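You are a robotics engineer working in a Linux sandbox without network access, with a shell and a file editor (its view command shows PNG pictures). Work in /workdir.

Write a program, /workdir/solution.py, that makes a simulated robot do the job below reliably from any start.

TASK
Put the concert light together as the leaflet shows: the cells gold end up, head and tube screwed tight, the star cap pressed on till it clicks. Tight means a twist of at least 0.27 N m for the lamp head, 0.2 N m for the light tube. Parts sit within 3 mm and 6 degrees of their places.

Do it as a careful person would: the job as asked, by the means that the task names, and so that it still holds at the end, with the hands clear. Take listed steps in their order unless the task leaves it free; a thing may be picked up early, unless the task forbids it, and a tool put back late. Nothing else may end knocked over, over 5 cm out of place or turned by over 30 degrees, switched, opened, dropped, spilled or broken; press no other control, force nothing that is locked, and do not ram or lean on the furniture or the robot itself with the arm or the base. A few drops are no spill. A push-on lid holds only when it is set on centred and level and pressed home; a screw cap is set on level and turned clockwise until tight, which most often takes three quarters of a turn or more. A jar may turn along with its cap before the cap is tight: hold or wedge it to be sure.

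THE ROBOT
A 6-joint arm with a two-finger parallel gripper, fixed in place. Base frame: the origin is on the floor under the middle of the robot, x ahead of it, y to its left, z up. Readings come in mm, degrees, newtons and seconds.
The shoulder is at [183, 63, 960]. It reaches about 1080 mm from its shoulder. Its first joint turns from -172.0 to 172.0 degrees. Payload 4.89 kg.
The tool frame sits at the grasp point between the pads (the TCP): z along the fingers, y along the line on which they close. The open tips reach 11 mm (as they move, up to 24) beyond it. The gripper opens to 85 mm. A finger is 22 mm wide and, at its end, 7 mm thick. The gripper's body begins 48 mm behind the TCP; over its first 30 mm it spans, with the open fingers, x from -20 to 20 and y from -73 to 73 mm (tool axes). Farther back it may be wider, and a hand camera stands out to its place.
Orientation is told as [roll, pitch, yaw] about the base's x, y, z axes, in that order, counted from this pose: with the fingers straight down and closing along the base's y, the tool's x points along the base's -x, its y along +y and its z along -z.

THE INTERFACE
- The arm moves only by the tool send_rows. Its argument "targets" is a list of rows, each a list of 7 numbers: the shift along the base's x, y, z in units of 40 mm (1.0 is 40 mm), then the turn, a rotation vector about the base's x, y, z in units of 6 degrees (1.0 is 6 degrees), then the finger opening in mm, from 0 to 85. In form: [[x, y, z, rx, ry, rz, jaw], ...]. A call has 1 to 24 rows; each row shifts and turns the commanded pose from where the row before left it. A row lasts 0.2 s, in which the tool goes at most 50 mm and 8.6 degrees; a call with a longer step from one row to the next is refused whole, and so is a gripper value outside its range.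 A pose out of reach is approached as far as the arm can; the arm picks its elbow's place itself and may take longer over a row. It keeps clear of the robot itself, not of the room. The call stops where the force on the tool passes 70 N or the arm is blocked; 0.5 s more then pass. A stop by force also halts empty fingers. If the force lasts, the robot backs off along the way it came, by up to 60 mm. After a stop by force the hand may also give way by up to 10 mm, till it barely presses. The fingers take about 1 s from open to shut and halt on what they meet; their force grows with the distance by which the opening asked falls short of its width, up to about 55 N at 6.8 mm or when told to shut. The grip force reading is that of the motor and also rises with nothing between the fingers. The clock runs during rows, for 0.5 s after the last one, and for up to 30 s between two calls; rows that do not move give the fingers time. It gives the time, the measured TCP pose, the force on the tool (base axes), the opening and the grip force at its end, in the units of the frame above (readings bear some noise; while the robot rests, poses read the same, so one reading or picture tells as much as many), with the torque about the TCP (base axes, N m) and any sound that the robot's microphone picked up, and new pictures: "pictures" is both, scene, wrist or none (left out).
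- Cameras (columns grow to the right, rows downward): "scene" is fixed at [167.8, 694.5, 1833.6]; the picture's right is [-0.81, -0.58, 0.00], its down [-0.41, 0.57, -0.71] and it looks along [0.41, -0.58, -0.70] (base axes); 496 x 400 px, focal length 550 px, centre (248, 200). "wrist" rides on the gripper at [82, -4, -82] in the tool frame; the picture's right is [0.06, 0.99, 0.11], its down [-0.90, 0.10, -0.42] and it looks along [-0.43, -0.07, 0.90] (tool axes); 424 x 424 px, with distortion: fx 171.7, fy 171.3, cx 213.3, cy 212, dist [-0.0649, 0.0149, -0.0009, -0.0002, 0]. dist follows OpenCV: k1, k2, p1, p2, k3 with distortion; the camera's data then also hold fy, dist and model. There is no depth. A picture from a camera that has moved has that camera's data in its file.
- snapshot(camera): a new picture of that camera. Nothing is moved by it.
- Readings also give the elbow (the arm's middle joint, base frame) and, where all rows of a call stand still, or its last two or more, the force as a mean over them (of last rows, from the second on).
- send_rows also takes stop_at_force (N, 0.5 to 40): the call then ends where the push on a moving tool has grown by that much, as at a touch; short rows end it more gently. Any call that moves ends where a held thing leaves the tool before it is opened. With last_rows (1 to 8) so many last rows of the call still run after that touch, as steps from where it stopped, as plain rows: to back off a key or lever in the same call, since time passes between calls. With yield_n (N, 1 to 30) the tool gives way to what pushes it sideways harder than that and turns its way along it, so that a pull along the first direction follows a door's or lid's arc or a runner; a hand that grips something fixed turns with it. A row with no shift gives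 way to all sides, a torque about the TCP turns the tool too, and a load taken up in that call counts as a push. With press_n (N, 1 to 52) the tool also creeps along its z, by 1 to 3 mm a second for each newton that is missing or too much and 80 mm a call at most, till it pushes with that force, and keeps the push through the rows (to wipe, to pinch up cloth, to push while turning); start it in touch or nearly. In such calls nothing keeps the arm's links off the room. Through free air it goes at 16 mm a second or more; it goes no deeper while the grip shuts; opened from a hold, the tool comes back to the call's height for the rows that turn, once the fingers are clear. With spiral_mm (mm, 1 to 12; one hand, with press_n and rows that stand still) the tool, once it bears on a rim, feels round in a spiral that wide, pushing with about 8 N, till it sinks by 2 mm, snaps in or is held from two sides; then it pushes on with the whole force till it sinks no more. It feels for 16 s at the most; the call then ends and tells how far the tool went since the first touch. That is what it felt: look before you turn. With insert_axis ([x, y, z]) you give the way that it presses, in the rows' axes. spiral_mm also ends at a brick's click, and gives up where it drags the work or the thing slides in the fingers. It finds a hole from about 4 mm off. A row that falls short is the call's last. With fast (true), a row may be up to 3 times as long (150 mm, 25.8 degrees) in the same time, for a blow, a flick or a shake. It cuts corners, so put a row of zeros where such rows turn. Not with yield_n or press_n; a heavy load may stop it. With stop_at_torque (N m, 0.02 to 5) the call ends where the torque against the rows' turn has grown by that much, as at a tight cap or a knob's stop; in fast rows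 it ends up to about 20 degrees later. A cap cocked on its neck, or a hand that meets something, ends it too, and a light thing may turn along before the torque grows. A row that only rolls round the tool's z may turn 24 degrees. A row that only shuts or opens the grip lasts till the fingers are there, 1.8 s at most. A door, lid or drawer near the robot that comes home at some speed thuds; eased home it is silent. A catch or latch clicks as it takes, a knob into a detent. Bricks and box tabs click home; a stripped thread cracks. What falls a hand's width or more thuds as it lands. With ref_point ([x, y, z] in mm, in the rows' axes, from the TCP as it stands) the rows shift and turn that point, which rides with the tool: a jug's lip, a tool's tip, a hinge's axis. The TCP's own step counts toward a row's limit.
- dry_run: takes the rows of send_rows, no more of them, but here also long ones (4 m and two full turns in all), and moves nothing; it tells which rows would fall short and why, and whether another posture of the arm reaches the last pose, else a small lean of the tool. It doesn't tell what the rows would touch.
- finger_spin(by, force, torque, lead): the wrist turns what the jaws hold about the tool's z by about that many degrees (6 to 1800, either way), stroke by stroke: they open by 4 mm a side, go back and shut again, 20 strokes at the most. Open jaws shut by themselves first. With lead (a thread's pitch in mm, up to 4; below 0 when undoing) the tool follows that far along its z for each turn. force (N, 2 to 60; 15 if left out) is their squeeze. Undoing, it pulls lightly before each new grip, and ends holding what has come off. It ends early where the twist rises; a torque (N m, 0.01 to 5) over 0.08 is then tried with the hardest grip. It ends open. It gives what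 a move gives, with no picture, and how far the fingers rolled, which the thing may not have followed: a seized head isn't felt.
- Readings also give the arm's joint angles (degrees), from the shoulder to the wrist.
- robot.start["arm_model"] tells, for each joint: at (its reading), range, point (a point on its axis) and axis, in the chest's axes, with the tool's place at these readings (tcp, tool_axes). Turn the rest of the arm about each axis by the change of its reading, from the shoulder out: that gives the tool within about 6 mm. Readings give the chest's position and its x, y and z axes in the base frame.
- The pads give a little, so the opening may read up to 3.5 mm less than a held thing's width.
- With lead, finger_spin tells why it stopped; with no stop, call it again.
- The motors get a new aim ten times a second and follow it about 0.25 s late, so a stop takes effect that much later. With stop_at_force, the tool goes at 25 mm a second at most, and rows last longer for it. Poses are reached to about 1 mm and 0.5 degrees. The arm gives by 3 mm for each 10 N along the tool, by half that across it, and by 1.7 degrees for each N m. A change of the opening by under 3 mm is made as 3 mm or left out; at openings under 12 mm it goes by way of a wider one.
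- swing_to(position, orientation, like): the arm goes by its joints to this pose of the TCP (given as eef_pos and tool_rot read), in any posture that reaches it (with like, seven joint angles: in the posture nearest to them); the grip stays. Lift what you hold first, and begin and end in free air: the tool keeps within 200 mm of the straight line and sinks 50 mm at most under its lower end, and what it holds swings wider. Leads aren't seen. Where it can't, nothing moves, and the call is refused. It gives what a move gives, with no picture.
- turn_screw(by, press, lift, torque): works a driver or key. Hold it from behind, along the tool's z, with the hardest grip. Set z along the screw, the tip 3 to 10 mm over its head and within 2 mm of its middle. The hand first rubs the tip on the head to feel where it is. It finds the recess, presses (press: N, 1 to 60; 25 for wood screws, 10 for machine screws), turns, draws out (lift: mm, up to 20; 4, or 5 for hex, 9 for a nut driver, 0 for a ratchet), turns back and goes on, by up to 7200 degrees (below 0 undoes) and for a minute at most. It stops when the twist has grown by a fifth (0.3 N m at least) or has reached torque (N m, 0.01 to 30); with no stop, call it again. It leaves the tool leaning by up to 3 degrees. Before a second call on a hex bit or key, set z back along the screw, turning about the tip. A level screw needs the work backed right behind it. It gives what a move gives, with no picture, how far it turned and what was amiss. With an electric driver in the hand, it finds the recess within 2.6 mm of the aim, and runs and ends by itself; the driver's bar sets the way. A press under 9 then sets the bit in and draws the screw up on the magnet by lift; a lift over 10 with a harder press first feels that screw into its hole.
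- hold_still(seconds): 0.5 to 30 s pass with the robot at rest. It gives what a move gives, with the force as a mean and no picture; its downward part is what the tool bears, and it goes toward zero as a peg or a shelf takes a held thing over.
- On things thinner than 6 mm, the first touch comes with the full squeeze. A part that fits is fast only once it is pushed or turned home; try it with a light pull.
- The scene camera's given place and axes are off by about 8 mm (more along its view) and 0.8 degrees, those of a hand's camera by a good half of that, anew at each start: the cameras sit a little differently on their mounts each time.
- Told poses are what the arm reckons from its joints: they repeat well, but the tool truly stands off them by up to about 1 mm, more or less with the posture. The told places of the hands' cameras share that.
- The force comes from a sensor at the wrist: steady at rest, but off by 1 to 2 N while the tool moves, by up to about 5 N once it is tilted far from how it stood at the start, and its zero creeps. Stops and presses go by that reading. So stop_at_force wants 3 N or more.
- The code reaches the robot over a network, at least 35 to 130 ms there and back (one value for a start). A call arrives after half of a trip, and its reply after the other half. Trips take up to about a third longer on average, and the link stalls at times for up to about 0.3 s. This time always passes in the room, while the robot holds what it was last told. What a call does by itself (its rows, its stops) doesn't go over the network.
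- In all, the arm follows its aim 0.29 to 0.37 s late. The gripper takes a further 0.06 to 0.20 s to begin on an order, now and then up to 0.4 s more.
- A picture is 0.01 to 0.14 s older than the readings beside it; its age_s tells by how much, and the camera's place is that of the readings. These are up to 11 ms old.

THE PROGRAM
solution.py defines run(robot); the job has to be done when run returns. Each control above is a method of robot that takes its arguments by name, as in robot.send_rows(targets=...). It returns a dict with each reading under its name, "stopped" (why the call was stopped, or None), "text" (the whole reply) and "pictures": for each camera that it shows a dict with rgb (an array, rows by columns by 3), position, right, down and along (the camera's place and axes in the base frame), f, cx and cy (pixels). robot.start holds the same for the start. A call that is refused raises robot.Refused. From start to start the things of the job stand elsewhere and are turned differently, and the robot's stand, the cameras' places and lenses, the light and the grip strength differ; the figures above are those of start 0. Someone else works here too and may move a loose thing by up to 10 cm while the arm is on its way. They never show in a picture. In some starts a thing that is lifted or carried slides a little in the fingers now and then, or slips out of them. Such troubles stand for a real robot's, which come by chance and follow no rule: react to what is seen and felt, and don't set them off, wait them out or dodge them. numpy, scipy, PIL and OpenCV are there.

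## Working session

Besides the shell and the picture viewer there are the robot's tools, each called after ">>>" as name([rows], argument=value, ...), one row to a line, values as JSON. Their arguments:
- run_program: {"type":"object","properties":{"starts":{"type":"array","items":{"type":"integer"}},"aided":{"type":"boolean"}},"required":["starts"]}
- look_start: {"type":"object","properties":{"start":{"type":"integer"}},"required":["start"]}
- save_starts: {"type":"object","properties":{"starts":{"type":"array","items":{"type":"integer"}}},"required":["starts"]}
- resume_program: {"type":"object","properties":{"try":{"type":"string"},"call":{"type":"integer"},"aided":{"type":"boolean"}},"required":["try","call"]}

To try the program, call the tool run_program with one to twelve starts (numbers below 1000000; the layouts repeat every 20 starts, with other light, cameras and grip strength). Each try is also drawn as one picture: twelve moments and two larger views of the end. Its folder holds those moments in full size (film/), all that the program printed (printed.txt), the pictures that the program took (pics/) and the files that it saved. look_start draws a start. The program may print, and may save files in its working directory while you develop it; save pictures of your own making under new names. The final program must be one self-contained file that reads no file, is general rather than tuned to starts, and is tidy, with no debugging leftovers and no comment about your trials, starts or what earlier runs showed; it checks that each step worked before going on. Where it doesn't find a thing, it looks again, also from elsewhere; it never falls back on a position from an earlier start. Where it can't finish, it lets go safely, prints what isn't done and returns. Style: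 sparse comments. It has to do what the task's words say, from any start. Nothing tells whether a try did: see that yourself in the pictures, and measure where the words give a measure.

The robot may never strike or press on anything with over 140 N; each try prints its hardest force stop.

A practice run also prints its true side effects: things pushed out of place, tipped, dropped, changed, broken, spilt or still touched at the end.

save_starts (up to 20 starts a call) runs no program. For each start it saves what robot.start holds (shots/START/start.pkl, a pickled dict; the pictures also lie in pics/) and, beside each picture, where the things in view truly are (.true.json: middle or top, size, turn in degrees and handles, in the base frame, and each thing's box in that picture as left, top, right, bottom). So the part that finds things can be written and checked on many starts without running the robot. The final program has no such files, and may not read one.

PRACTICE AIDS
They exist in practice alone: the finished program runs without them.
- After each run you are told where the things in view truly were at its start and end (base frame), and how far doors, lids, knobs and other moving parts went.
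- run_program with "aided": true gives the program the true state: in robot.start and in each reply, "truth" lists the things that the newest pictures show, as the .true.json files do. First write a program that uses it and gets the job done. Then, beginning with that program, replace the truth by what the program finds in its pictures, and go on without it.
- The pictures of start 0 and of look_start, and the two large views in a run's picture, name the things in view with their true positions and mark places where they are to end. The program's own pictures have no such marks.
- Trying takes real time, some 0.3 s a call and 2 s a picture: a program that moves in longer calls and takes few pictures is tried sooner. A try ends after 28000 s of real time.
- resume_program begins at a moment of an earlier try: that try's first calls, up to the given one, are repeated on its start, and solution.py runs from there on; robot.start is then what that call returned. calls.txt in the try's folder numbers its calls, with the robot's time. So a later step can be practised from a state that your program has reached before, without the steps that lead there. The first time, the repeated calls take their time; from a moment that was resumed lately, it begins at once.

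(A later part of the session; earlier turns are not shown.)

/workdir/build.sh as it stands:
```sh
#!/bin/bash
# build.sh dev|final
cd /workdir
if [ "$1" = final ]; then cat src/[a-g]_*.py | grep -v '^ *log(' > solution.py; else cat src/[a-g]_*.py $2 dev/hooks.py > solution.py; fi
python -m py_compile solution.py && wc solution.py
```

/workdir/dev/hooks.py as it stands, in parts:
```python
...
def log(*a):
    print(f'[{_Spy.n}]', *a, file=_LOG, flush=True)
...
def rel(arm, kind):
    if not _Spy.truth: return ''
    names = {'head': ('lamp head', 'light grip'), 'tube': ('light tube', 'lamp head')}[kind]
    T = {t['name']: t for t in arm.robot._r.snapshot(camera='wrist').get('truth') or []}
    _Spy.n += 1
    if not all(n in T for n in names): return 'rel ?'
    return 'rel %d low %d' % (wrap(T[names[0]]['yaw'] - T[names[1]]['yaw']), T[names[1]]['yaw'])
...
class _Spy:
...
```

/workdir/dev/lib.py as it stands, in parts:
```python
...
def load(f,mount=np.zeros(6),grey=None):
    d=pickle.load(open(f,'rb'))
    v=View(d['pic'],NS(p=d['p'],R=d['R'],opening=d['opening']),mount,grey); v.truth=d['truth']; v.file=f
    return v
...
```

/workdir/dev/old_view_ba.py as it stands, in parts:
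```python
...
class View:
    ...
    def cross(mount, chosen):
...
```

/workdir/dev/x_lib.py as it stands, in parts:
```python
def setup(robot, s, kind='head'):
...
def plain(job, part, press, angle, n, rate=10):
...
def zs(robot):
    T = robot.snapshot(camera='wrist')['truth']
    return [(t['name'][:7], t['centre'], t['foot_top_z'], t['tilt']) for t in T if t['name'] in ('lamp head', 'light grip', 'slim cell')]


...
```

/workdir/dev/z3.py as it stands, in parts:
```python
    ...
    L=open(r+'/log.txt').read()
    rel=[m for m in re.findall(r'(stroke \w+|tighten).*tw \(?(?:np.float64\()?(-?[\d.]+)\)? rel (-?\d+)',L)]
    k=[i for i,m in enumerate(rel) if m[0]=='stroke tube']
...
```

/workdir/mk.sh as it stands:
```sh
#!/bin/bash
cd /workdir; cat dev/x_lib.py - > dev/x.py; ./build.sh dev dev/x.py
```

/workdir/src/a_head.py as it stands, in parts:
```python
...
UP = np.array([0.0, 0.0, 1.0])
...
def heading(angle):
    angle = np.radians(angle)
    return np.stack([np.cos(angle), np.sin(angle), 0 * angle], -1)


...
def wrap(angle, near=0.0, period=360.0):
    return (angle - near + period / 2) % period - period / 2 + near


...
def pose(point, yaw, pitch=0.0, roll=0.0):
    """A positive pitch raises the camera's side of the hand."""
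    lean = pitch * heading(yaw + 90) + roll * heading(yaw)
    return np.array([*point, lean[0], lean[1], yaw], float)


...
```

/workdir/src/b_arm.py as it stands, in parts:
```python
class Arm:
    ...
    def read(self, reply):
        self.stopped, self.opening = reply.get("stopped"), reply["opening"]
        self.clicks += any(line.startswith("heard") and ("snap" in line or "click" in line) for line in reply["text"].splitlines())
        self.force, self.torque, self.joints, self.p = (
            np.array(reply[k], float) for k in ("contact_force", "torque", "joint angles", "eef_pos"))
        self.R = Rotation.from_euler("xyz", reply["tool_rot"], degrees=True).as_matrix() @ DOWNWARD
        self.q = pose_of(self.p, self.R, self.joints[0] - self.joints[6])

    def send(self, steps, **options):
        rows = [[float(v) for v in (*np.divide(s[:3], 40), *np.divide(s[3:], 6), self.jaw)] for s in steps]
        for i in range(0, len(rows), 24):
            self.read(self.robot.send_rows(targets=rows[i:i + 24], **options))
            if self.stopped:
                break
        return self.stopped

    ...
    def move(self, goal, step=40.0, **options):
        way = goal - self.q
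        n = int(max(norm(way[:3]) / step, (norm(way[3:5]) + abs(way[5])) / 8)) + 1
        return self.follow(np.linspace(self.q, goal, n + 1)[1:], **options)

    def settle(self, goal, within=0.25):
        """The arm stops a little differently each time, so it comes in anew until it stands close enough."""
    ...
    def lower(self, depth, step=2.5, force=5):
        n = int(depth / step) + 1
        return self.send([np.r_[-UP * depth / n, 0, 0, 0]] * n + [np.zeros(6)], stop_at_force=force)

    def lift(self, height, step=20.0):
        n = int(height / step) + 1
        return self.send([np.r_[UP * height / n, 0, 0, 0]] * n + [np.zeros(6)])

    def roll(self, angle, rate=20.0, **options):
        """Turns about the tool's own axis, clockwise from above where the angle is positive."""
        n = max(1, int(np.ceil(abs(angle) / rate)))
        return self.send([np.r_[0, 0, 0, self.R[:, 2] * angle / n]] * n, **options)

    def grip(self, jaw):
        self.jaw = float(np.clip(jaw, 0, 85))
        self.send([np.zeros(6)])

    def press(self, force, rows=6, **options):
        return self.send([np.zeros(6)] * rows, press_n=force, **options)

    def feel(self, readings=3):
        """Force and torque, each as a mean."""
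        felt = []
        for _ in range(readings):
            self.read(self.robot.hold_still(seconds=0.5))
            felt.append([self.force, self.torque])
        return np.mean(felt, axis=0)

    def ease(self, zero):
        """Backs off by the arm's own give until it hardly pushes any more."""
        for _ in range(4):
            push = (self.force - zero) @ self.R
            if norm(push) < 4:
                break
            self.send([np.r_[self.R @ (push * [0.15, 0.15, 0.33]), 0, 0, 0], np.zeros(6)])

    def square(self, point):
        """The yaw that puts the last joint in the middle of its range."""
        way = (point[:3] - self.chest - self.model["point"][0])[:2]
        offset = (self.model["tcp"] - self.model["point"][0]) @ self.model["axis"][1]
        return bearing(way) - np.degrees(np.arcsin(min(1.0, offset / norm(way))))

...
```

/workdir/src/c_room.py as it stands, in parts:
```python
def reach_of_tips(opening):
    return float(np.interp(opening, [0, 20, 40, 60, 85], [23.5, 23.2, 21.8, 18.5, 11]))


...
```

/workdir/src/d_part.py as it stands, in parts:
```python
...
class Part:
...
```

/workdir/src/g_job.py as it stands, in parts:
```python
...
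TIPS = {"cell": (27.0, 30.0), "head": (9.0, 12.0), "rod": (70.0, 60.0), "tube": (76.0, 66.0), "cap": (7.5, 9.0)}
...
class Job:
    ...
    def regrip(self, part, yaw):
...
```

View /workdir/pics/under3.png

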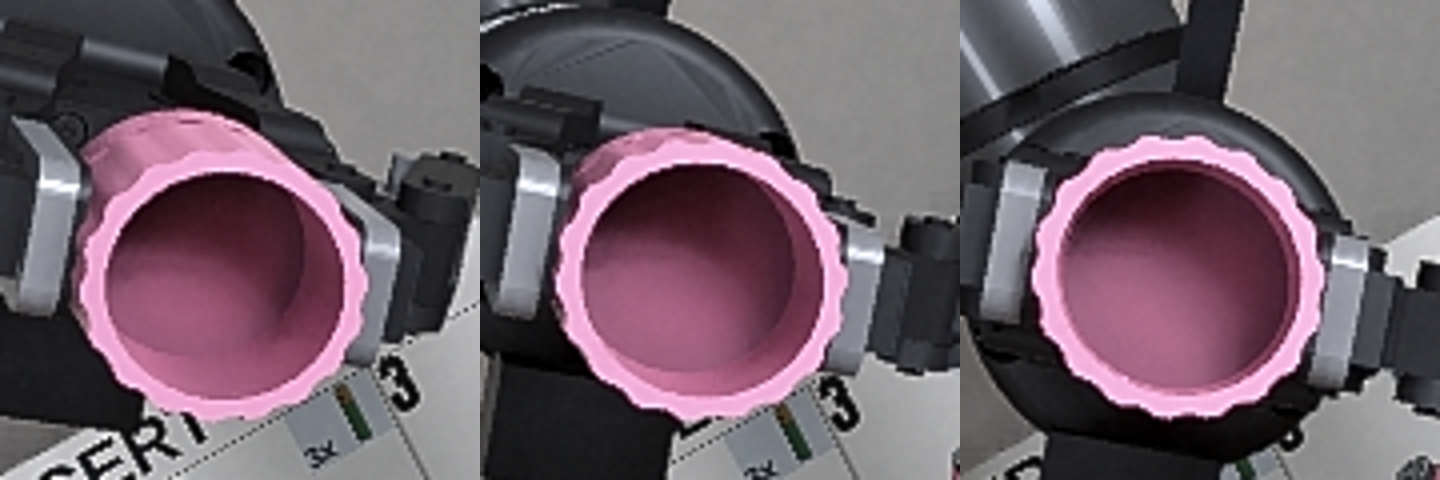

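```bash
cd /workdir && python - <<'E'
import pickle,glob
for f in sorted(glob.glob('/workdir/runs/060_start14/*inspect*.pkl'))[-1:]:
    d=pickle.load(open(f,'rb'))
    print([(t['name'],t['centre'],t['size'],t['foot_top_z'],t['tilt']) for t in d['truth'] if t['name'] in('slim cell','light grip','glitter rod')])
E
./mk.sh <<'E'
def run(robot):
    job = Job(robot); arm = job.arm
    arm.jaw = 31
    home = arm.q.copy()
    arm.lift(30, 8)
    T = robot.snapshot(camera='wrist')['truth']
    cells = [np.array(t['centre']) for t in T if t['name'] == 'slim cell']
    def touch(label, xy, z, depth):
        q = home.copy(); q[:2] = xy; q[2] = 897
        arm.move(q); q[2] = z; arm.move(q, step=5); arm.settle(q, 0.4)
        out = []
        for _ in range(2):
            zero = arm.feel()[0]
            arm.lower(depth, 1.0, 4)
            pts = []
            for f in (4, 8, 12, 8, 4):
                arm.press(f, 8); F = arm.feel(2)[0][2] - zero[2]; pts.append((F, arm.p[2]))
            out.append(' '.join('%.0f:%.1f' % p for p in pts))
            arm.lift(4, 2); depth = 8
        log(label, ' | '.join(out))
        arm.lift(897 - arm.p[2], 8)
    side = arm.R[:2, 1] * 17.4
    rod = np.array([565., 3.])
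    touch('rod ceiling', rod, 852, 14)
    touch('rod rim', rod + side, 874, 12)
    touch('rod rim', rod - side, 874, 12)
    for c in cells:
        s = np.sign((c[:2] - home[:2]) @ side)
        touch('cell rim %d' % s, c[:2] + s * side, 881, 12)
    touch('rod ceiling', rod, 852, 14)
    touch('thread', home[:2], 867, 16)
E
```

```text
[('slim cell', [628.0, -55.0, 822.0], [11.0, 11.0, 45.0], [800.0, 845.0], 0), ('slim cell', [627.0, -41.0, 822.0], [11.0, 11.0, 45.0], [800.0, 845.0], 0), ('slim cell', [639.0, -47.0, 822.0], [11.0, 11.0, 45.0], [800.0, 845.0], 0), ('glitter rod', [565.0, 3.0, 789.0], [16.0, 16.0, 96.0], [741.0, 837.0], 0), ('light grip', [631.0, -48.0, 787.0], [35.0, 35.0, 91.0], [741.0, 832.0], 0)]
 1310  7861 64518 solution.py
```

>>> resume_program(try="060_start14", call=266, aided=true)

```text
start 14: the program ran to its end; ended at 910 s after 310 calls; force stops 0; side effects: wr head is still touched; picture: runs/083_start14/film.png
truly, at the start (base frame, mm): slim cell middle [594.0, 123.0, 763.0], turned -158.0 degrees; slim cell middle [584.0, 84.0, 763.0], turned 25.0 degrees; slim cell middle [575.0, 44.0, 763.0], turned -166.0 degrees; glitter rod middle [565.0, 3.0, 789.0], turned -123.0 degrees; lamp head middle [634.0, -183.0, 759.0], turned -23.0 degrees; light tube middle [527.0, -177.0, 753.0], turned -66.0 degrees; star cap middle [674.0, -302.0, 746.0], turned -13.0 degrees; light grip middle [630.0, -48.0, 787.0], turned -87.0 degrees
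truly, at the end (base frame, mm): glitter rod middle [566.0, 3.0, 789.0], turned -122.0 degrees; lamp head middle [630.0, -48.0, 889.0], turned -4.0 degrees; light tube middle [527.0, -177.0, 753.0], turned -66.0 degrees; star cap middle [674.0, -302.0, 746.0], turned -13.0 degrees; light grip middle [630.0, -48.0, 829.0], turned -87.0 degrees; cell holder middle [580.0, 64.0, 748.0], turned -104.0 degrees; leaflet middle [788.0, 77.0, 869.0], turned -84.0 degrees
```

```bash
cd /workdir && r=$(ls -d runs/* | tail -1); echo $r; cat $r/log.txt | cut -c1-200
```

```text
runs/083_start14
[48] rod ceiling 3:843.9 8:843.8 10:843.8 7:843.8 3:843.9 | 3:843.8 6:843.8 11:843.8 8:843.8 3:843.9
[91] rod rim 3:868.9 8:868.7 10:868.7 6:868.8 3:868.6 | 3:868.7 8:868.6 10:868.5 7:868.6 3:868.7
[134] rod rim 3:868.8 8:868.6 10:868.5 8:868.5 3:868.6 | 3:868.8 8:868.6 13:868.5 7:868.6 3:868.7
[177] cell rim -1 3:876.3 7:876.1 12:875.8 7:876.0 3:876.1 | 3:876.0 8:875.7 10:875.9 8:876.0 4:876.2
[222] cell rim 1 3:876.3 7:876.1 10:875.9 8:876.0 3:876.2 | 3:876.2 8:876.0 10:875.9 8:876.0 4:876.2
[265] rod ceiling 3:843.9 5:843.7 13:843.6 5:843.7 3:843.8 | 3:843.8 6:843.8 10:843.6 7:843.7 3:843.8
[309] thread 3:855.1 8:855.1 10:855.1 8:855.1 3:855.1 | 4:855.0 8:855.0 11:854.9 8:855.0 4:855.0
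[310] cpu 1
```

```bash
cd /workdir && cat >> dev/x_lib.py <<'E'


def curve(job, part, press, angles, moment=1.3):
    arm = job.arm
    pivot = np.r_[part.foot[:2], job.room.table + 18]
    zero = job.regrip(part, arm.square(part.foot) + 90)
    home, side = arm.p, heading(arm.q[5] + 70)
    out = []
    for angle in angles:
        for _ in range(14 * (moment > 0)):
            wedge = np.cross(arm.p - pivot, zero[0] - arm.force) / 1000 + zero[1] - arm.torque
            if wedge @ np.cross(UP, side) > moment or norm(arm.q[3:5]) > 8:
                break
            arm.send([np.r_[0, 0, 0, np.cross(UP, side) * 0.8], np.zeros(6)], ref_point=list(pivot - arm.p), press_n=press)
        arm.roll(angle, 3, press_n=press)
        out.append('%s:%d' % (rel(arm, part.kind).split()[1], 100 * (zero[1] - arm.torque) @ arm.R[:, 2]))
    arm.move(pose(home, arm.q[5]), step=4)
    arm.ease(zero[0])
    log('curve', press, moment, ' '.join(out), 'after', rel(arm, part.kind))
E
./mk.sh <<'E'
def run(robot):
    job, arm, part = setup(robot, 1.016)
    for k in range(3):
        curve(job, part, 8, [4] * 8)
        curve(job, part, 8, [4] * (5 + 3 * k))
        curve(job, part, 8, [-4] * (5 + 3 * k))
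        curve(job, part, 8, [-4] * 8)
    curve(job, part, 8, [4] * 8)
    curve(job, part, 8, [4] * 10)
    arm.grip(55); arm.lift(50)
E
```

```text
 1308  7859 64561 solution.py
```

>>> resume_program(try="060_start14", call=306, aided=true)

```text
start 14: the program ran to its end; ended at 999 s after 530 calls; force stops 0; side effects: none; picture: runs/084_start14/film.png
truly, at the start (base frame, mm): slim cell middle [594.0, 123.0, 763.0], turned -158.0 degrees; slim cell middle [584.0, 84.0, 763.0], turned 25.0 degrees; slim cell middle [575.0, 44.0, 763.0], turned -166.0 degrees; glitter rod middle [565.0, 3.0, 789.0], turned -123.0 degrees; lamp head middle [634.0, -183.0, 759.0], turned -23.0 degrees; light tube middle [527.0, -177.0, 753.0], turned -66.0 degrees; star cap middle [674.0, -302.0, 746.0], turned -13.0 degrees; light grip middle [630.0, -48.0, 787.0], turned -87.0 degrees
truly, at the end (base frame, mm): glitter rod middle [565.0, 3.0, 789.0], turned -123.0 degrees; lamp head middle [630.0, -47.0, 842.0], turned 165.0 degrees; light tube middle [527.0, -177.0, 753.0], turned -66.0 degrees; star cap middle [674.0, -302.0, 746.0], turned -13.0 degrees; light grip middle [630.0, -47.0, 787.0], turned -115.0 degrees; cell holder middle [580.0, 64.0, 748.0], turned -103.0 degrees; leaflet middle [788.0, 77.0, 869.0], turned -84.0 degrees
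```

```bash
cd /workdir && r=$(ls -d runs/* | tail -1); echo $r; cat $r/log.txt | cut -c1-200
```

```text
runs/084_start14
[3] begin rel -33 low -91
[35] curve 8 1.3 -38:6 -41:5 -45:5 -49:5 -53:6 -56:8 -60:13 -64:0 after rel -64 low -91
[65] curve 8 1.3 -67:5 -70:5 -73:4 -76:8 -78:16 after rel -78 low -97
[97] curve 8 1.3 -74:-1 -71:-3 -67:-5 -64:-12 -60:-15 after rel -61 low -94
[134] curve 8 1.3 -56:-5 -52:-2 -47:-4 -43:-2 -39:-1 -35:0 -31:-2 -27:-1 after rel -27 low -96
[172] curve 8 1.3 -31:4 -35:5 -39:6 -43:4 -47:4 -51:5 -55:5 -59:8 after rel -59 low -96
[209] curve 8 1.3 -63:0 -67:5 -71:1 -75:2 -78:10 -82:18 -85:30 -87:38 after rel -83 low -104
[246] curve 8 1.3 -79:-4 -76:0 -74:2 -72:0 -69:-1 -66:-11 -63:-15 -60:-12 after rel -61 low -94
[285] curve 8 1.3 -56:-6 -50:-1 -47:-3 -43:-1 -38:0 -34:-3 -31:-1 -26:-2 after rel -27 low -96
[321] curve 8 1.3 -30:6 -35:5 -38:5 -42:4 -47:7 -50:3 -54:6 -58:4 after rel -58 low -96
[370] curve 8 1.3 -62:1 -66:2 -70:2 -73:6 -77:15 -80:30 -82:37 -84:47 -86:37 -88:36 -88:25 after rel -83 low -115
[414] curve 8 1.3 -80:-8 -76:-8 -73:-15 -69:-21 -67:-23 -63:-17 -59:-11 -54:-2 -49:0 -45:-2 -40:-3 after rel -41 low -114
[451] curve 8 1.3 -36:-1 -32:-4 -28:-4 -24:-2 -20:-3 -16:-2 -12:-1 -8:-2 after rel -8 low -114
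[488] curve 8 1.3 -13:1 -16:3 -20:2 -24:1 -28:2 -32:2 -36:4 -40:0 after rel -41 low -114
[528] curve 8 1.3 -44:1 -48:2 -52:2 -56:6 -60:2 -64:0 -68:4 -72:3 -76:3 -79:8 after rel -80 low -115
[530] cpu 2
```

```bash
cd /workdir && tail -1 runs/066_start14/calls.txt; tail -1 runs/066_start14/log.txt; grep -E '^(4[0-6]) ' runs/071_start14/moves.txt | cut -c1-60; tail -1 runs/069_start7/calls.txt; tail -1 runs/069_start7/log.txt;  ./mk.sh <<'E'
def run(robot):
    job, arm, part = setup(robot, 1.016)
    curve(job, part, 8, [4] * 8)
    curve(job, part, 8, [4] * 3 + [2] * 2)
    curve(job, part, 8, [-4] * 9)
    curve(job, part, 8, [4] * 8 + [2] * 8)
    curve(job, part, 8, [-2] * 6 + [-4] * 8)
    curve(job, part, 8, [4] * 8 + [2] * 8)
    arm.grip(55); arm.lift(50)
E
```

```text
305 471.4 s send_rows
[193] cpu 1
40 plain.roll 507.4 [631.0, -48.3, 851.4] [-0.2, -0.6, -108.
42 plain.ease 508.6 [629.9, -48.3, 851.7] [0.3, -0.5, -108.4
43 plain.ease 509.8 [629.9, -48.3, 851.8] [0.1, -0.6, -108.4
44 plain.regrip.grip 511.1 [630.0, -48.3, 851.8] [0.1, -0.6,
45 plain.regrip.roll 514.4 [629.7, -47.8, 851.4] [0.7, 0.5, 
46 plain.regrip.settle.follow 515.9 [630.8, -47.6, 853.7] [0
688 902.8 s snapshot
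[395] cpu 2
 1307  7863 64542 solution.py
```

>>> resume_program(try="066_start14", call=112, aided=true)

```text
start 14: the program ran to its end; ended at 417 s after 272 calls; force stops 0; side effects: none; picture: runs/085_start14/film.png
truly, at the start (base frame, mm): slim cell middle [594.0, 123.0, 763.0], turned -158.0 degrees; slim cell middle [584.0, 84.0, 763.0], turned 25.0 degrees; slim cell middle [575.0, 44.0, 763.0], turned -166.0 degrees; glitter rod middle [565.0, 3.0, 789.0], turned -123.0 degrees; lamp head middle [634.0, -183.0, 759.0], turned -23.0 degrees; light tube middle [527.0, -177.0, 753.0], turned -66.0 degrees; star cap middle [674.0, -302.0, 746.0], turned -13.0 degrees; light grip middle [630.0, -48.0, 787.0], turned -87.0 degrees
truly, at the end (base frame, mm): slim cell middle [594.0, 123.0, 763.0], turned -158.0 degrees; slim cell middle [584.0, 84.0, 763.0], turned 25.0 degrees; slim cell middle [575.0, 44.0, 763.0], turned -166.0 degrees; glitter rod middle [565.0, 3.0, 789.0], turned -123.0 degrees; lamp head middle [630.0, -47.0, 842.0], turned 174.0 degrees; light tube middle [527.0, -177.0, 753.0], turned -66.0 degrees; star cap middle [674.0, -302.0, 746.0], turned -13.0 degrees; light grip middle [630.0, -47.0, 787.0], turned -97.0 degrees; cell holder middle [580.0, 64.0, 748.0], turned -103.0 degrees; leaflet middle [788.0, 77.0, 869.0], turned -84.0 degrees
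```

>>> resume_program(try="071_start14", call=309, aided=true)

```text
start 14: the program ran to its end; ended at 750 s after 271 calls; force stops 0; side effects: none; picture: runs/086_start14/film.png
truly, at the start (base frame, mm): slim cell middle [594.0, 123.0, 763.0], turned -158.0 degrees; slim cell middle [584.0, 84.0, 763.0], turned 25.0 degrees; slim cell middle [575.0, 44.0, 763.0], turned -166.0 degrees; glitter rod middle [565.0, 3.0, 789.0], turned -123.0 degrees; lamp head middle [634.0, -183.0, 759.0], turned -23.0 degrees; light tube middle [527.0, -177.0, 753.0], turned -66.0 degrees; star cap middle [674.0, -302.0, 746.0], turned -13.0 degrees; light grip middle [630.0, -48.0, 787.0], turned -87.0 degrees
truly, at the end (base frame, mm): glitter rod middle [565.0, 3.0, 789.0], turned -123.0 degrees; lamp head middle [630.0, -47.0, 842.0], turned -157.0 degrees; light tube middle [527.0, -177.0, 753.0], turned -66.0 degrees; star cap middle [674.0, -302.0, 746.0], turned -13.0 degrees; light grip middle [630.0, -47.0, 787.0], turned -99.0 degrees; cell holder middle [580.0, 64.0, 748.0], turned -103.0 degrees; leaflet middle [788.0, 77.0, 869.0], turned -84.0 degrees
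```

```bash
cd /workdir && for r in $(ls -d runs/* | tail -2); do echo $r; cat $r/log.txt | cut -c1-220; done
```

```text
runs/085_start14
[3] begin rel -38 low -91
[39] curve 8 1.3 -41:4 -45:4 -47:3 -49:5 -52:-2 -56:0 -60:0 -64:7 after rel -64 low -96
[71] curve 8 1.3 -67:5 -71:2 -75:9 -76:11 -79:0 after rel -79 low -95
[112] curve 8 1.3 -74:-9 -70:-2 -67:-13 -63:0 -58:-2 -54:-1 -50:-3 -46:-1 -42:-6 after rel -42 low -97
[166] curve 8 1.3 -48:4 -52:-2 -57:0 -61:4 -64:11 -68:15 -72:22 -76:23 -78:17 -80:27 -82:31 -84:32 -86:33 -88:34 -89:72 -88:91 after rel -88 low -98
[216] curve 8 1.3 -87:-26 -86:-27 -85:-27 -82:-27 -80:-26 -78:-22 -74:-2 -70:-11 -65:12 -61:0 -57:0 -53:6 -49:2 -45:-3 after rel -45 low -96
[270] curve 8 1.3 -50:5 -54:0 -58:3 -62:9 -66:12 -70:17 -73:23 -78:12 -80:16 -81:32 -84:33 -85:34 -87:34 -89:75 -89:78 -88:91 after rel -89 low -97
[272] cpu 1
runs/086_start14
[3] begin rel -5 low -93
[37] curve 8 1.3 -8:6 -12:6 -16:4 -18:4 -23:6 -26:5 -31:2 -34:4 after rel -34 low -95
[68] curve 8 1.3 -37:12 -41:12 -44:21 -46:25 -48:21 after rel -48 low -97
[109] curve 8 1.3 -45:-17 -41:-13 -37:-12 -33:-6 -29:-3 -25:0 -21:-1 -17:0 -13:2 after rel -14 low -96
[163] curve 8 1.3 -18:3 -22:2 -26:4 -30:2 -34:8 -38:13 -42:16 -46:21 -47:19 -48:25 -50:26 -52:27 -54:26 -56:30 -58:42 -58:75 after rel -58 low -98
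[213] curve 8 1.3 -56:-14 -56:-30 -54:-27 -53:-32 -51:-29 -49:-29 -44:-20 -41:-20 -36:-14 -32:-8 -28:-2 -24:-1 -20:-4 -16:-3 after rel -16 low -96
[269] curve 8 1.3 -19:5 -23:6 -27:4 -31:4 -35:12 -39:17 -43:21 -47:24 -48:27 -50:28 -52:31 -54:32 -56:32 -58:32 -58:73 -58:74 after rel -58 low -99
[271] cpu 1
```

```bash
cd /workdir && cat >> dev/x_lib.py <<'E'


def relv(arm):
    return int(rel(arm, 'head').split()[1])


def trial(job, part, home, target, step=2.5, depth=14, note=''):
    global log
    arm, keep = job.arm, log
    q = home.copy(); q[5] = arm.square(q) + np.clip(wrap(arm.q[5] + target - relv(arm) - arm.square(q)), -170, 170)
    arm.roll(arm.q[5] - q[5]); arm.settle(q)
    arm.lower(depth, step)
    placed, z = relv(arm), arm.p[2]
    lines = []
    log = lambda *a: lines.append(a)
    for a in (300, 300, 250):
        plain(job, part, 20, a, 1, 20)
    curve(job, part, 8, [6] * 12)
    end = relv(arm)
    keep(note, 'placed', placed, 'z', z, 'end', end, 'mod', end % 120, 'total', round(wrap(placed - end, 886)), ' '.join('%d:%s' % (wrap(placed - int(w.split(':')[0]), 886) - 886, w.split(':')[1]) for w in lines[-1][3].split()[3:]))
    curve(job, part, 8, [-12] * 5)
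    for a in (300, 300, 270):
        plain(job, part, 6, -a, 1, 20)
    job.regrip(part, arm.square(part.foot))
    arm.lift(home[2] - arm.p[2], 3)
    log = keep


def trial_setup(robot):
    job = Job(robot); arm = job.arm
    s = 1.016
    arm.jaw = 31
    _Spy.truth = robot.snapshot(camera='wrist')['truth']
    home = arm.q.copy()
    foot = np.r_[home[:2], 853.5] - UP * (TIPS['head'][0] * s + 3 + reach_of_tips(38.3))
    job.room.table = foot[2] - 82 * s
    return job, Part('head', foot, UP, s), home
E
./mk.sh <<'E'
def run(robot):
    job, part, home = trial_setup(robot)
    for target in (108 + 120, 108 - 120, 83 + 120, 108, 83, 128, 148, 168, 188):
        trial(job, part, home, target)
E
```

```text
 1339  8011 65742 solution.py
```

>>> resume_program(try="060_start14", call=266, aided=true)

```text
start 14: the program ran to its end; ended at 2251 s after 1389 calls; force stops 0; side effects: wr head is still touched; wr head was turned back after it was tightened; picture: runs/087_start14/film.png
truly, at the start (base frame, mm): slim cell middle [594.0, 123.0, 763.0], turned -158.0 degrees; slim cell middle [584.0, 84.0, 763.0], turned 25.0 degrees; slim cell middle [575.0, 44.0, 763.0], turned -166.0 degrees; glitter rod middle [565.0, 3.0, 789.0], turned -123.0 degrees; lamp head middle [634.0, -183.0, 759.0], turned -23.0 degrees; light tube middle [527.0, -177.0, 753.0], turned -66.0 degrees; star cap middle [674.0, -302.0, 746.0], turned -13.0 degrees; light grip middle [630.0, -48.0, 787.0], turned -87.0 degrees
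truly, at the end (base frame, mm): glitter rod middle [565.0, 3.0, 789.0], turned -123.0 degrees; lamp head middle [630.0, -47.0, 859.0], turned -33.0 degrees; light tube middle [527.0, -177.0, 753.0], turned -66.0 degrees; star cap middle [674.0, -302.0, 746.0], turned -13.0 degrees; light grip middle [630.0, -48.0, 800.0], turned -141.0 degrees; cell holder middle [580.0, 64.0, 748.0], turned -103.0 degrees; leaflet middle [788.0, 77.0, 869.0], turned -84.0 degrees
```

```bash
cd /workdir && for r in $(ls -d runs/* | tail -1); do echo $r; cat $r/log.txt | cut -c1-220; tail -3 $r/printed.txt; done
```

```text
runs/087_start14
[89]  placed -132 z 855.5 end 62 mod 62 total 886 -19:18 -14:19 -8:29 -2:34 0:90 0:69 0:73 0:106 0:99
[243]  placed -174 z 853.7 end 62 mod 62 total 844 -42:35 -42:18 -42:96 -42:85 -42:95 -42:60 -42:122 -42:104 -43:83
[400]  placed -170 z 854.0 end 62 mod 62 total 848 -38:93 -38:95 -38:82 -38:65 -38:98 -37:97 -38:86 -38:99 -37:52
[558]  placed -174 z 853.7 end 62 mod 62 total 844 -42:71 -42:76 -42:97 -42:103 -42:115 -41:66 -41:65 -42:103 -42:95
[721]  placed 172 z 854.0 end 62 mod 62 total 830 -56:65 -56:77 -56:93 -56:86 -57:38 -56:63 -57:87 -56:75 -57:61
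[873]  placed -169 z 853.7 end 62 mod 62 total 849 -37:80 -37:87 -37:73 -37:104 -37:113 -37:82 -38:49 -37:85 -37:101
[1025]  placed 120 z 853.9 end 62 mod 62 total 778 -108:77 -107:84 -108:67 -107:119 -108:110 -108:83 -108:52 -108:90 -107:105
[1173]  placed 150 z 853.4 end 62 mod 62 total 808 -78:101 -78:93 -78:98 -78:84 -78:82 -78:78 -78:61 -78:121 -78:75
[1322]  placed 130 z 854.3 end 62 mod 62 total 788 -98:104 -98:109 -98:95 -98:72 -98:68 -98:82 -98:66 -98:108 -98:108
[1389] cpu 5
```

```bash
cd /workdir && python - <<'E'
p='dev/x_lib.py'; s=open(p).read()
s=s.replace("""    for a in (300, 300, 270):
        plain(job, part, 6, -a, 1, 20)
    job.regrip(part, arm.square(part.foot))
    arm.lift(home[2] - arm.p[2], 3)
""","""    for a in (300, 300, 200):
        plain(job, part, 20, -a, 1, 20)
    job.regrip(part, arm.square(part.foot) - 150)
    arm.press(15); arm.roll(-150, press_n=15)
    arm.lift(home[2] - arm.p[2], 3)
    if [z for z in zs(arm.robot) if z[0] == 'light g'][0][1][2] > 790: keep('not off')
""")
open(p,'w').write(s)
E
./mk.sh <<'E'
def run(robot):
    job, part, home = trial_setup(robot)
    for target in (83, 108, 128, 148, 168, 188, 83, 96):
        trial(job, part, home, target)
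E
```

```text
 1341  8024 65858 solution.py
```

>>> resume_program(try="060_start14", call=266, aided=true)

```text
start 14: the program ran to its end; ended at 2165 s after 1320 calls; force stops 0; side effects: wr head is still touched; picture: runs/088_start14/film.png
truly, at the start (base frame, mm): slim cell middle [594.0, 123.0, 763.0], turned -158.0 degrees; slim cell middle [584.0, 84.0, 763.0], turned 25.0 degrees; slim cell middle [575.0, 44.0, 763.0], turned -166.0 degrees; glitter rod middle [565.0, 3.0, 789.0], turned -123.0 degrees; lamp head middle [634.0, -183.0, 759.0], turned -23.0 degrees; light tube middle [527.0, -177.0, 753.0], turned -66.0 degrees; star cap middle [674.0, -302.0, 746.0], turned -13.0 degrees; light grip middle [630.0, -48.0, 787.0], turned -87.0 degrees
truly, at the end (base frame, mm): glitter rod middle [565.0, 3.0, 789.0], turned -123.0 degrees; lamp head middle [631.0, -48.0, 853.0], turned 84.0 degrees; light tube middle [527.0, -177.0, 753.0], turned -66.0 degrees; star cap middle [674.0, -302.0, 746.0], turned -13.0 degrees; light grip middle [631.0, -48.0, 787.0], turned -104.0 degrees; cell holder middle [580.0, 64.0, 748.0], turned -103.0 degrees; leaflet middle [788.0, 77.0, 869.0], turned -84.0 degrees
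```

```bash
cd /workdir && for r in $(ls -d runs/* | tail -1); do echo $r; cat $r/log.txt | cut -c1-220; tail -3 $r/printed.txt; done
```

```text
runs/088_start14
[83]  placed 83 z 855.4 end -94 mod 26 total 897 -19:4 -14:3 -8:2 -4:14 1:22 6:24 10:36 13:29 14:30
[261]  placed 108 z 853.6 end -58 mod 62 total 886 -19:16 -15:16 -10:26 -5:32 1:79 0:92 1:104 1:82 0:52
[429]  placed 128 z 853.8 end -48 mod 72 total 896 -18:5 -12:3 -8:4 -5:24 -1:24 3:35 7:49 10:40 12:32
[590]  placed 148 z 853.8 end -29 mod 91 total 897 -20:1 -14:7 -9:4 -4:14 1:33 5:33 8:31 11:28 12:24
[747]  placed 171 z 853.5 end -11 mod 109 total 902 -15:3 -8:2 -4:3 -1:6 2:9 7:25 11:36 15:34 18:28
[917]  placed -172 z 861.8 end 7 mod 7 total 901 -18:4 -11:2 -5:3 0:17 4:23 8:29 13:35 16:25 18:26
[1076]  placed 83 z 853.5 end -98 mod 22 total 901 -18:7 -12:5 -7:15 -1:22 3:29 8:43 12:40 15:31 17:27
[1240]  placed 96 z 863.0 end -88 mod 32 total 904 -16:18 -10:26 -4:33 1:20 5:22 8:16 11:18 15:22 19:37
[1320] cpu 5
```

```bash
cd /workdir && python - <<'E'
p='dev/x_lib.py'; s=open(p).read()
s=s.replace("""    curve(job, part, 8, [6] * 12)
    end = relv(arm)
""","""    curve(job, part, 8, [12] * 5)
    del lines[:]
    for _ in range(more):
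        curve(job, part, 8, [10] * 3)
    end = relv(arm)
""").replace("for w in lines[-1][3].split()[3:]","for l in lines for w in l[3].split()[1:]").replace("note=''","note='', more=6").replace("    curve(job, part, 8, [-12] * 5)\n","    for _ in range(3): curve(job, part, 8, [-12] * 4)\n")
open(p,'w').write(s)
E
./mk.sh <<'E'
def run(robot):
    job, part, home = trial_setup(robot)
    for target in (128, 138, 148, 160, 120, 101):
        trial(job, part, home, target)
E
```

```text
 1344  8043 65966 solution.py
```

>>> resume_program(try="060_start14", call=266, aided=true)

```text
start 14: the program ran to its end; ended at 3168 s after 2250 calls; force stops 0; side effects: wr head is still touched; picture: runs/089_start14/film.png
truly, at the start (base frame, mm): slim cell middle [594.0, 123.0, 763.0], turned -158.0 degrees; slim cell middle [584.0, 84.0, 763.0], turned 25.0 degrees; slim cell middle [575.0, 44.0, 763.0], turned -166.0 degrees; glitter rod middle [565.0, 3.0, 789.0], turned -123.0 degrees; lamp head middle [634.0, -183.0, 759.0], turned -23.0 degrees; light tube middle [527.0, -177.0, 753.0], turned -66.0 degrees; star cap middle [674.0, -302.0, 746.0], turned -13.0 degrees; light grip middle [630.0, -48.0, 787.0], turned -87.0 degrees
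truly, at the end (base frame, mm): glitter rod middle [565.0, 3.0, 789.0], turned -123.0 degrees; lamp head middle [631.0, -48.0, 852.0], turned 114.0 degrees; light tube middle [527.0, -177.0, 753.0], turned -66.0 degrees; star cap middle [674.0, -302.0, 746.0], turned -13.0 degrees; light grip middle [631.0, -48.0, 787.0], turned 4.0 degrees; cell holder middle [580.0, 64.0, 748.0], turned -103.0 degrees; leaflet middle [788.0, 77.0, 869.0], turned -84.0 degrees
```

```bash
cd /workdir && for r in $(ls -d runs/* | tail -1); do echo $r; cat $r/log.txt | cut -c1-220; tail -3 $r/printed.txt; done
```

```text
runs/089_start14
[235]  placed 128 z 855.5 end -89 mod 31 total 937 25:28 27:45 31:21 36:47 39:32 44:43 48:44 51:33 51:33 52:43 54:40 57:46
[363] not off
[613]  placed 0 z 853.8 end -89 mod 31 total 809 -96:40 -95:29 -91:33 -91:32 -89:28 -88:30 -83:29 -80:54 -78:47 -76:51 -74:46 -74:38
[746] not off
[977]  placed -27 z 853.8 end -91 mod 29 total 784 -122:39 -120:34 -116:42 -115:48 -112:45 -109:50 -106:48 -105:44 -105:41 -102:58 -101:53 -100:35
[1116] not off
[1364]  placed -34 z 853.9 end -88 mod 32 total 774 -129:28 -126:53 -124:45 -122:36 -120:42 -120:31 -117:31 -116:48 -116:37 -115:48 -111:49 -108:55
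[1750]  placed 119 z 854.5 end -47 mod 73 total 886 1:93 1:97 0:107 1:94 0:69 1:100 0:30 1:90 0:95 1:95 1:52 1:53
[2121]  placed 98 z 853.3 end -117 mod 3 total 935 22:23 25:33 32:44 34:42 35:26 39:52 42:52 45:45 48:40 49:46 52:35 55:58
[2250] cpu 8
```

```bash
cd /workdir; grep -h 'touch at\|pressed to' runs/05*/log.txt | head -12; ls runs/043_start7 | grep -v pkl; for r in runs/042_* runs/043_*; do echo -n "$r "; grep -h -i -m3 'push\|touch' $r/log.txt $r/printed.txt 2>/dev/null | sed 's/np.float64//g' | cut -c1-70 | tr '\n' ';'; echo; done | head -24
```

```text
[103]    touch at 1.5
[104]    pressed to 1.3 [-0.8  0.9 10.5]
[155]    touch at 1.6
[156]    pressed to 1.3 [ 0.1 -0.8 11.3]
[207]    touch at 1.6
[208]    pressed to 1.3 [0.5 0.3 8.7]
[618]    touch at 0.6
[619]    pressed to 0.4 [-0.6  0.  11.2]
[1036]    touch at 2.5
[1038]    pressed to 0.6 [-3.   2.1 52.6]
calls.txt
film
film.png
log.txt
moves.txt
pics
printed.txt
solution.py
runs/042_start0 [78]   touch at 0.7;[121]   touch at 0.9;[171]   touch at 0.8;
runs/042_start10 [73]   touch at 0.4;[116]   touch at 0.5;[166]   touch at 0.3;
runs/042_start11 [72]   touch at 0.5;[122]   touch at 0.7;[171]   touch at 0.5;
runs/042_start13 [79]   touch at 0.5;[127]   touch at 0.4;[176]   touch at 0.4;
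runs/042_start14 [70]   touch at 0.7;[117]   touch at 0.9;[173]   touch at 0.9;
runs/042_start3 [78]   touch at 0.8;[127]   touch at 0.8;[175]   touch at 0.6;
runs/042_start5 [72]   touch at 0.6;[125]   touch at 0.8;[170]   touch at 0.8;
runs/042_start6 [72]   touch at -0.5;[121]   touch at -0.3;[171]   touch at -0.3;
runs/042_start8 [75]   touch at 0.9;[119]   touch at 1.0;[167]   touch at 0.9;
runs/042_start9 [77]   touch at 0.3;[124]   touch at 0.5;
runs/043_start1 [76]   touch at 0.8;[123]   touch at 0.7;[171]   touch at 0.8;
runs/043_start12 [76]   touch at 0.1;[118]   touch at 0.2;[163]   touch at 0.1;
runs/043_start15 [79]   touch at 1.3;[124]   touch at 1.0;[167]   touch at 1.3;
runs/043_start16 [69]   touch at 1.2;[115]   touch at 1.0;[160]   touch at 1.1;
runs/043_start17 [76]   touch at 0.9;[124]   touch at 0.9;[173]   touch at 0.9;
runs/043_start18 [73]   touch at 0.5;[119]   touch at 0.4;[165]   touch at 0.5;
runs/043_start19 [71]   touch at 0.9;[117]   touch at 0.6;[165]   touch at 0.8;
runs/043_start2 [79]   touch at 0.2;[127]   touch at 0.1;[176]   touch at 0.4;
runs/043_start4 [79]   touch at 0.8;[122]   touch at 0.8;[166]   touch at 0.6;
runs/043_start7 [70]   touch at 1.0;[115]   touch at 0.9;[166]   touch at 1.0;
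```

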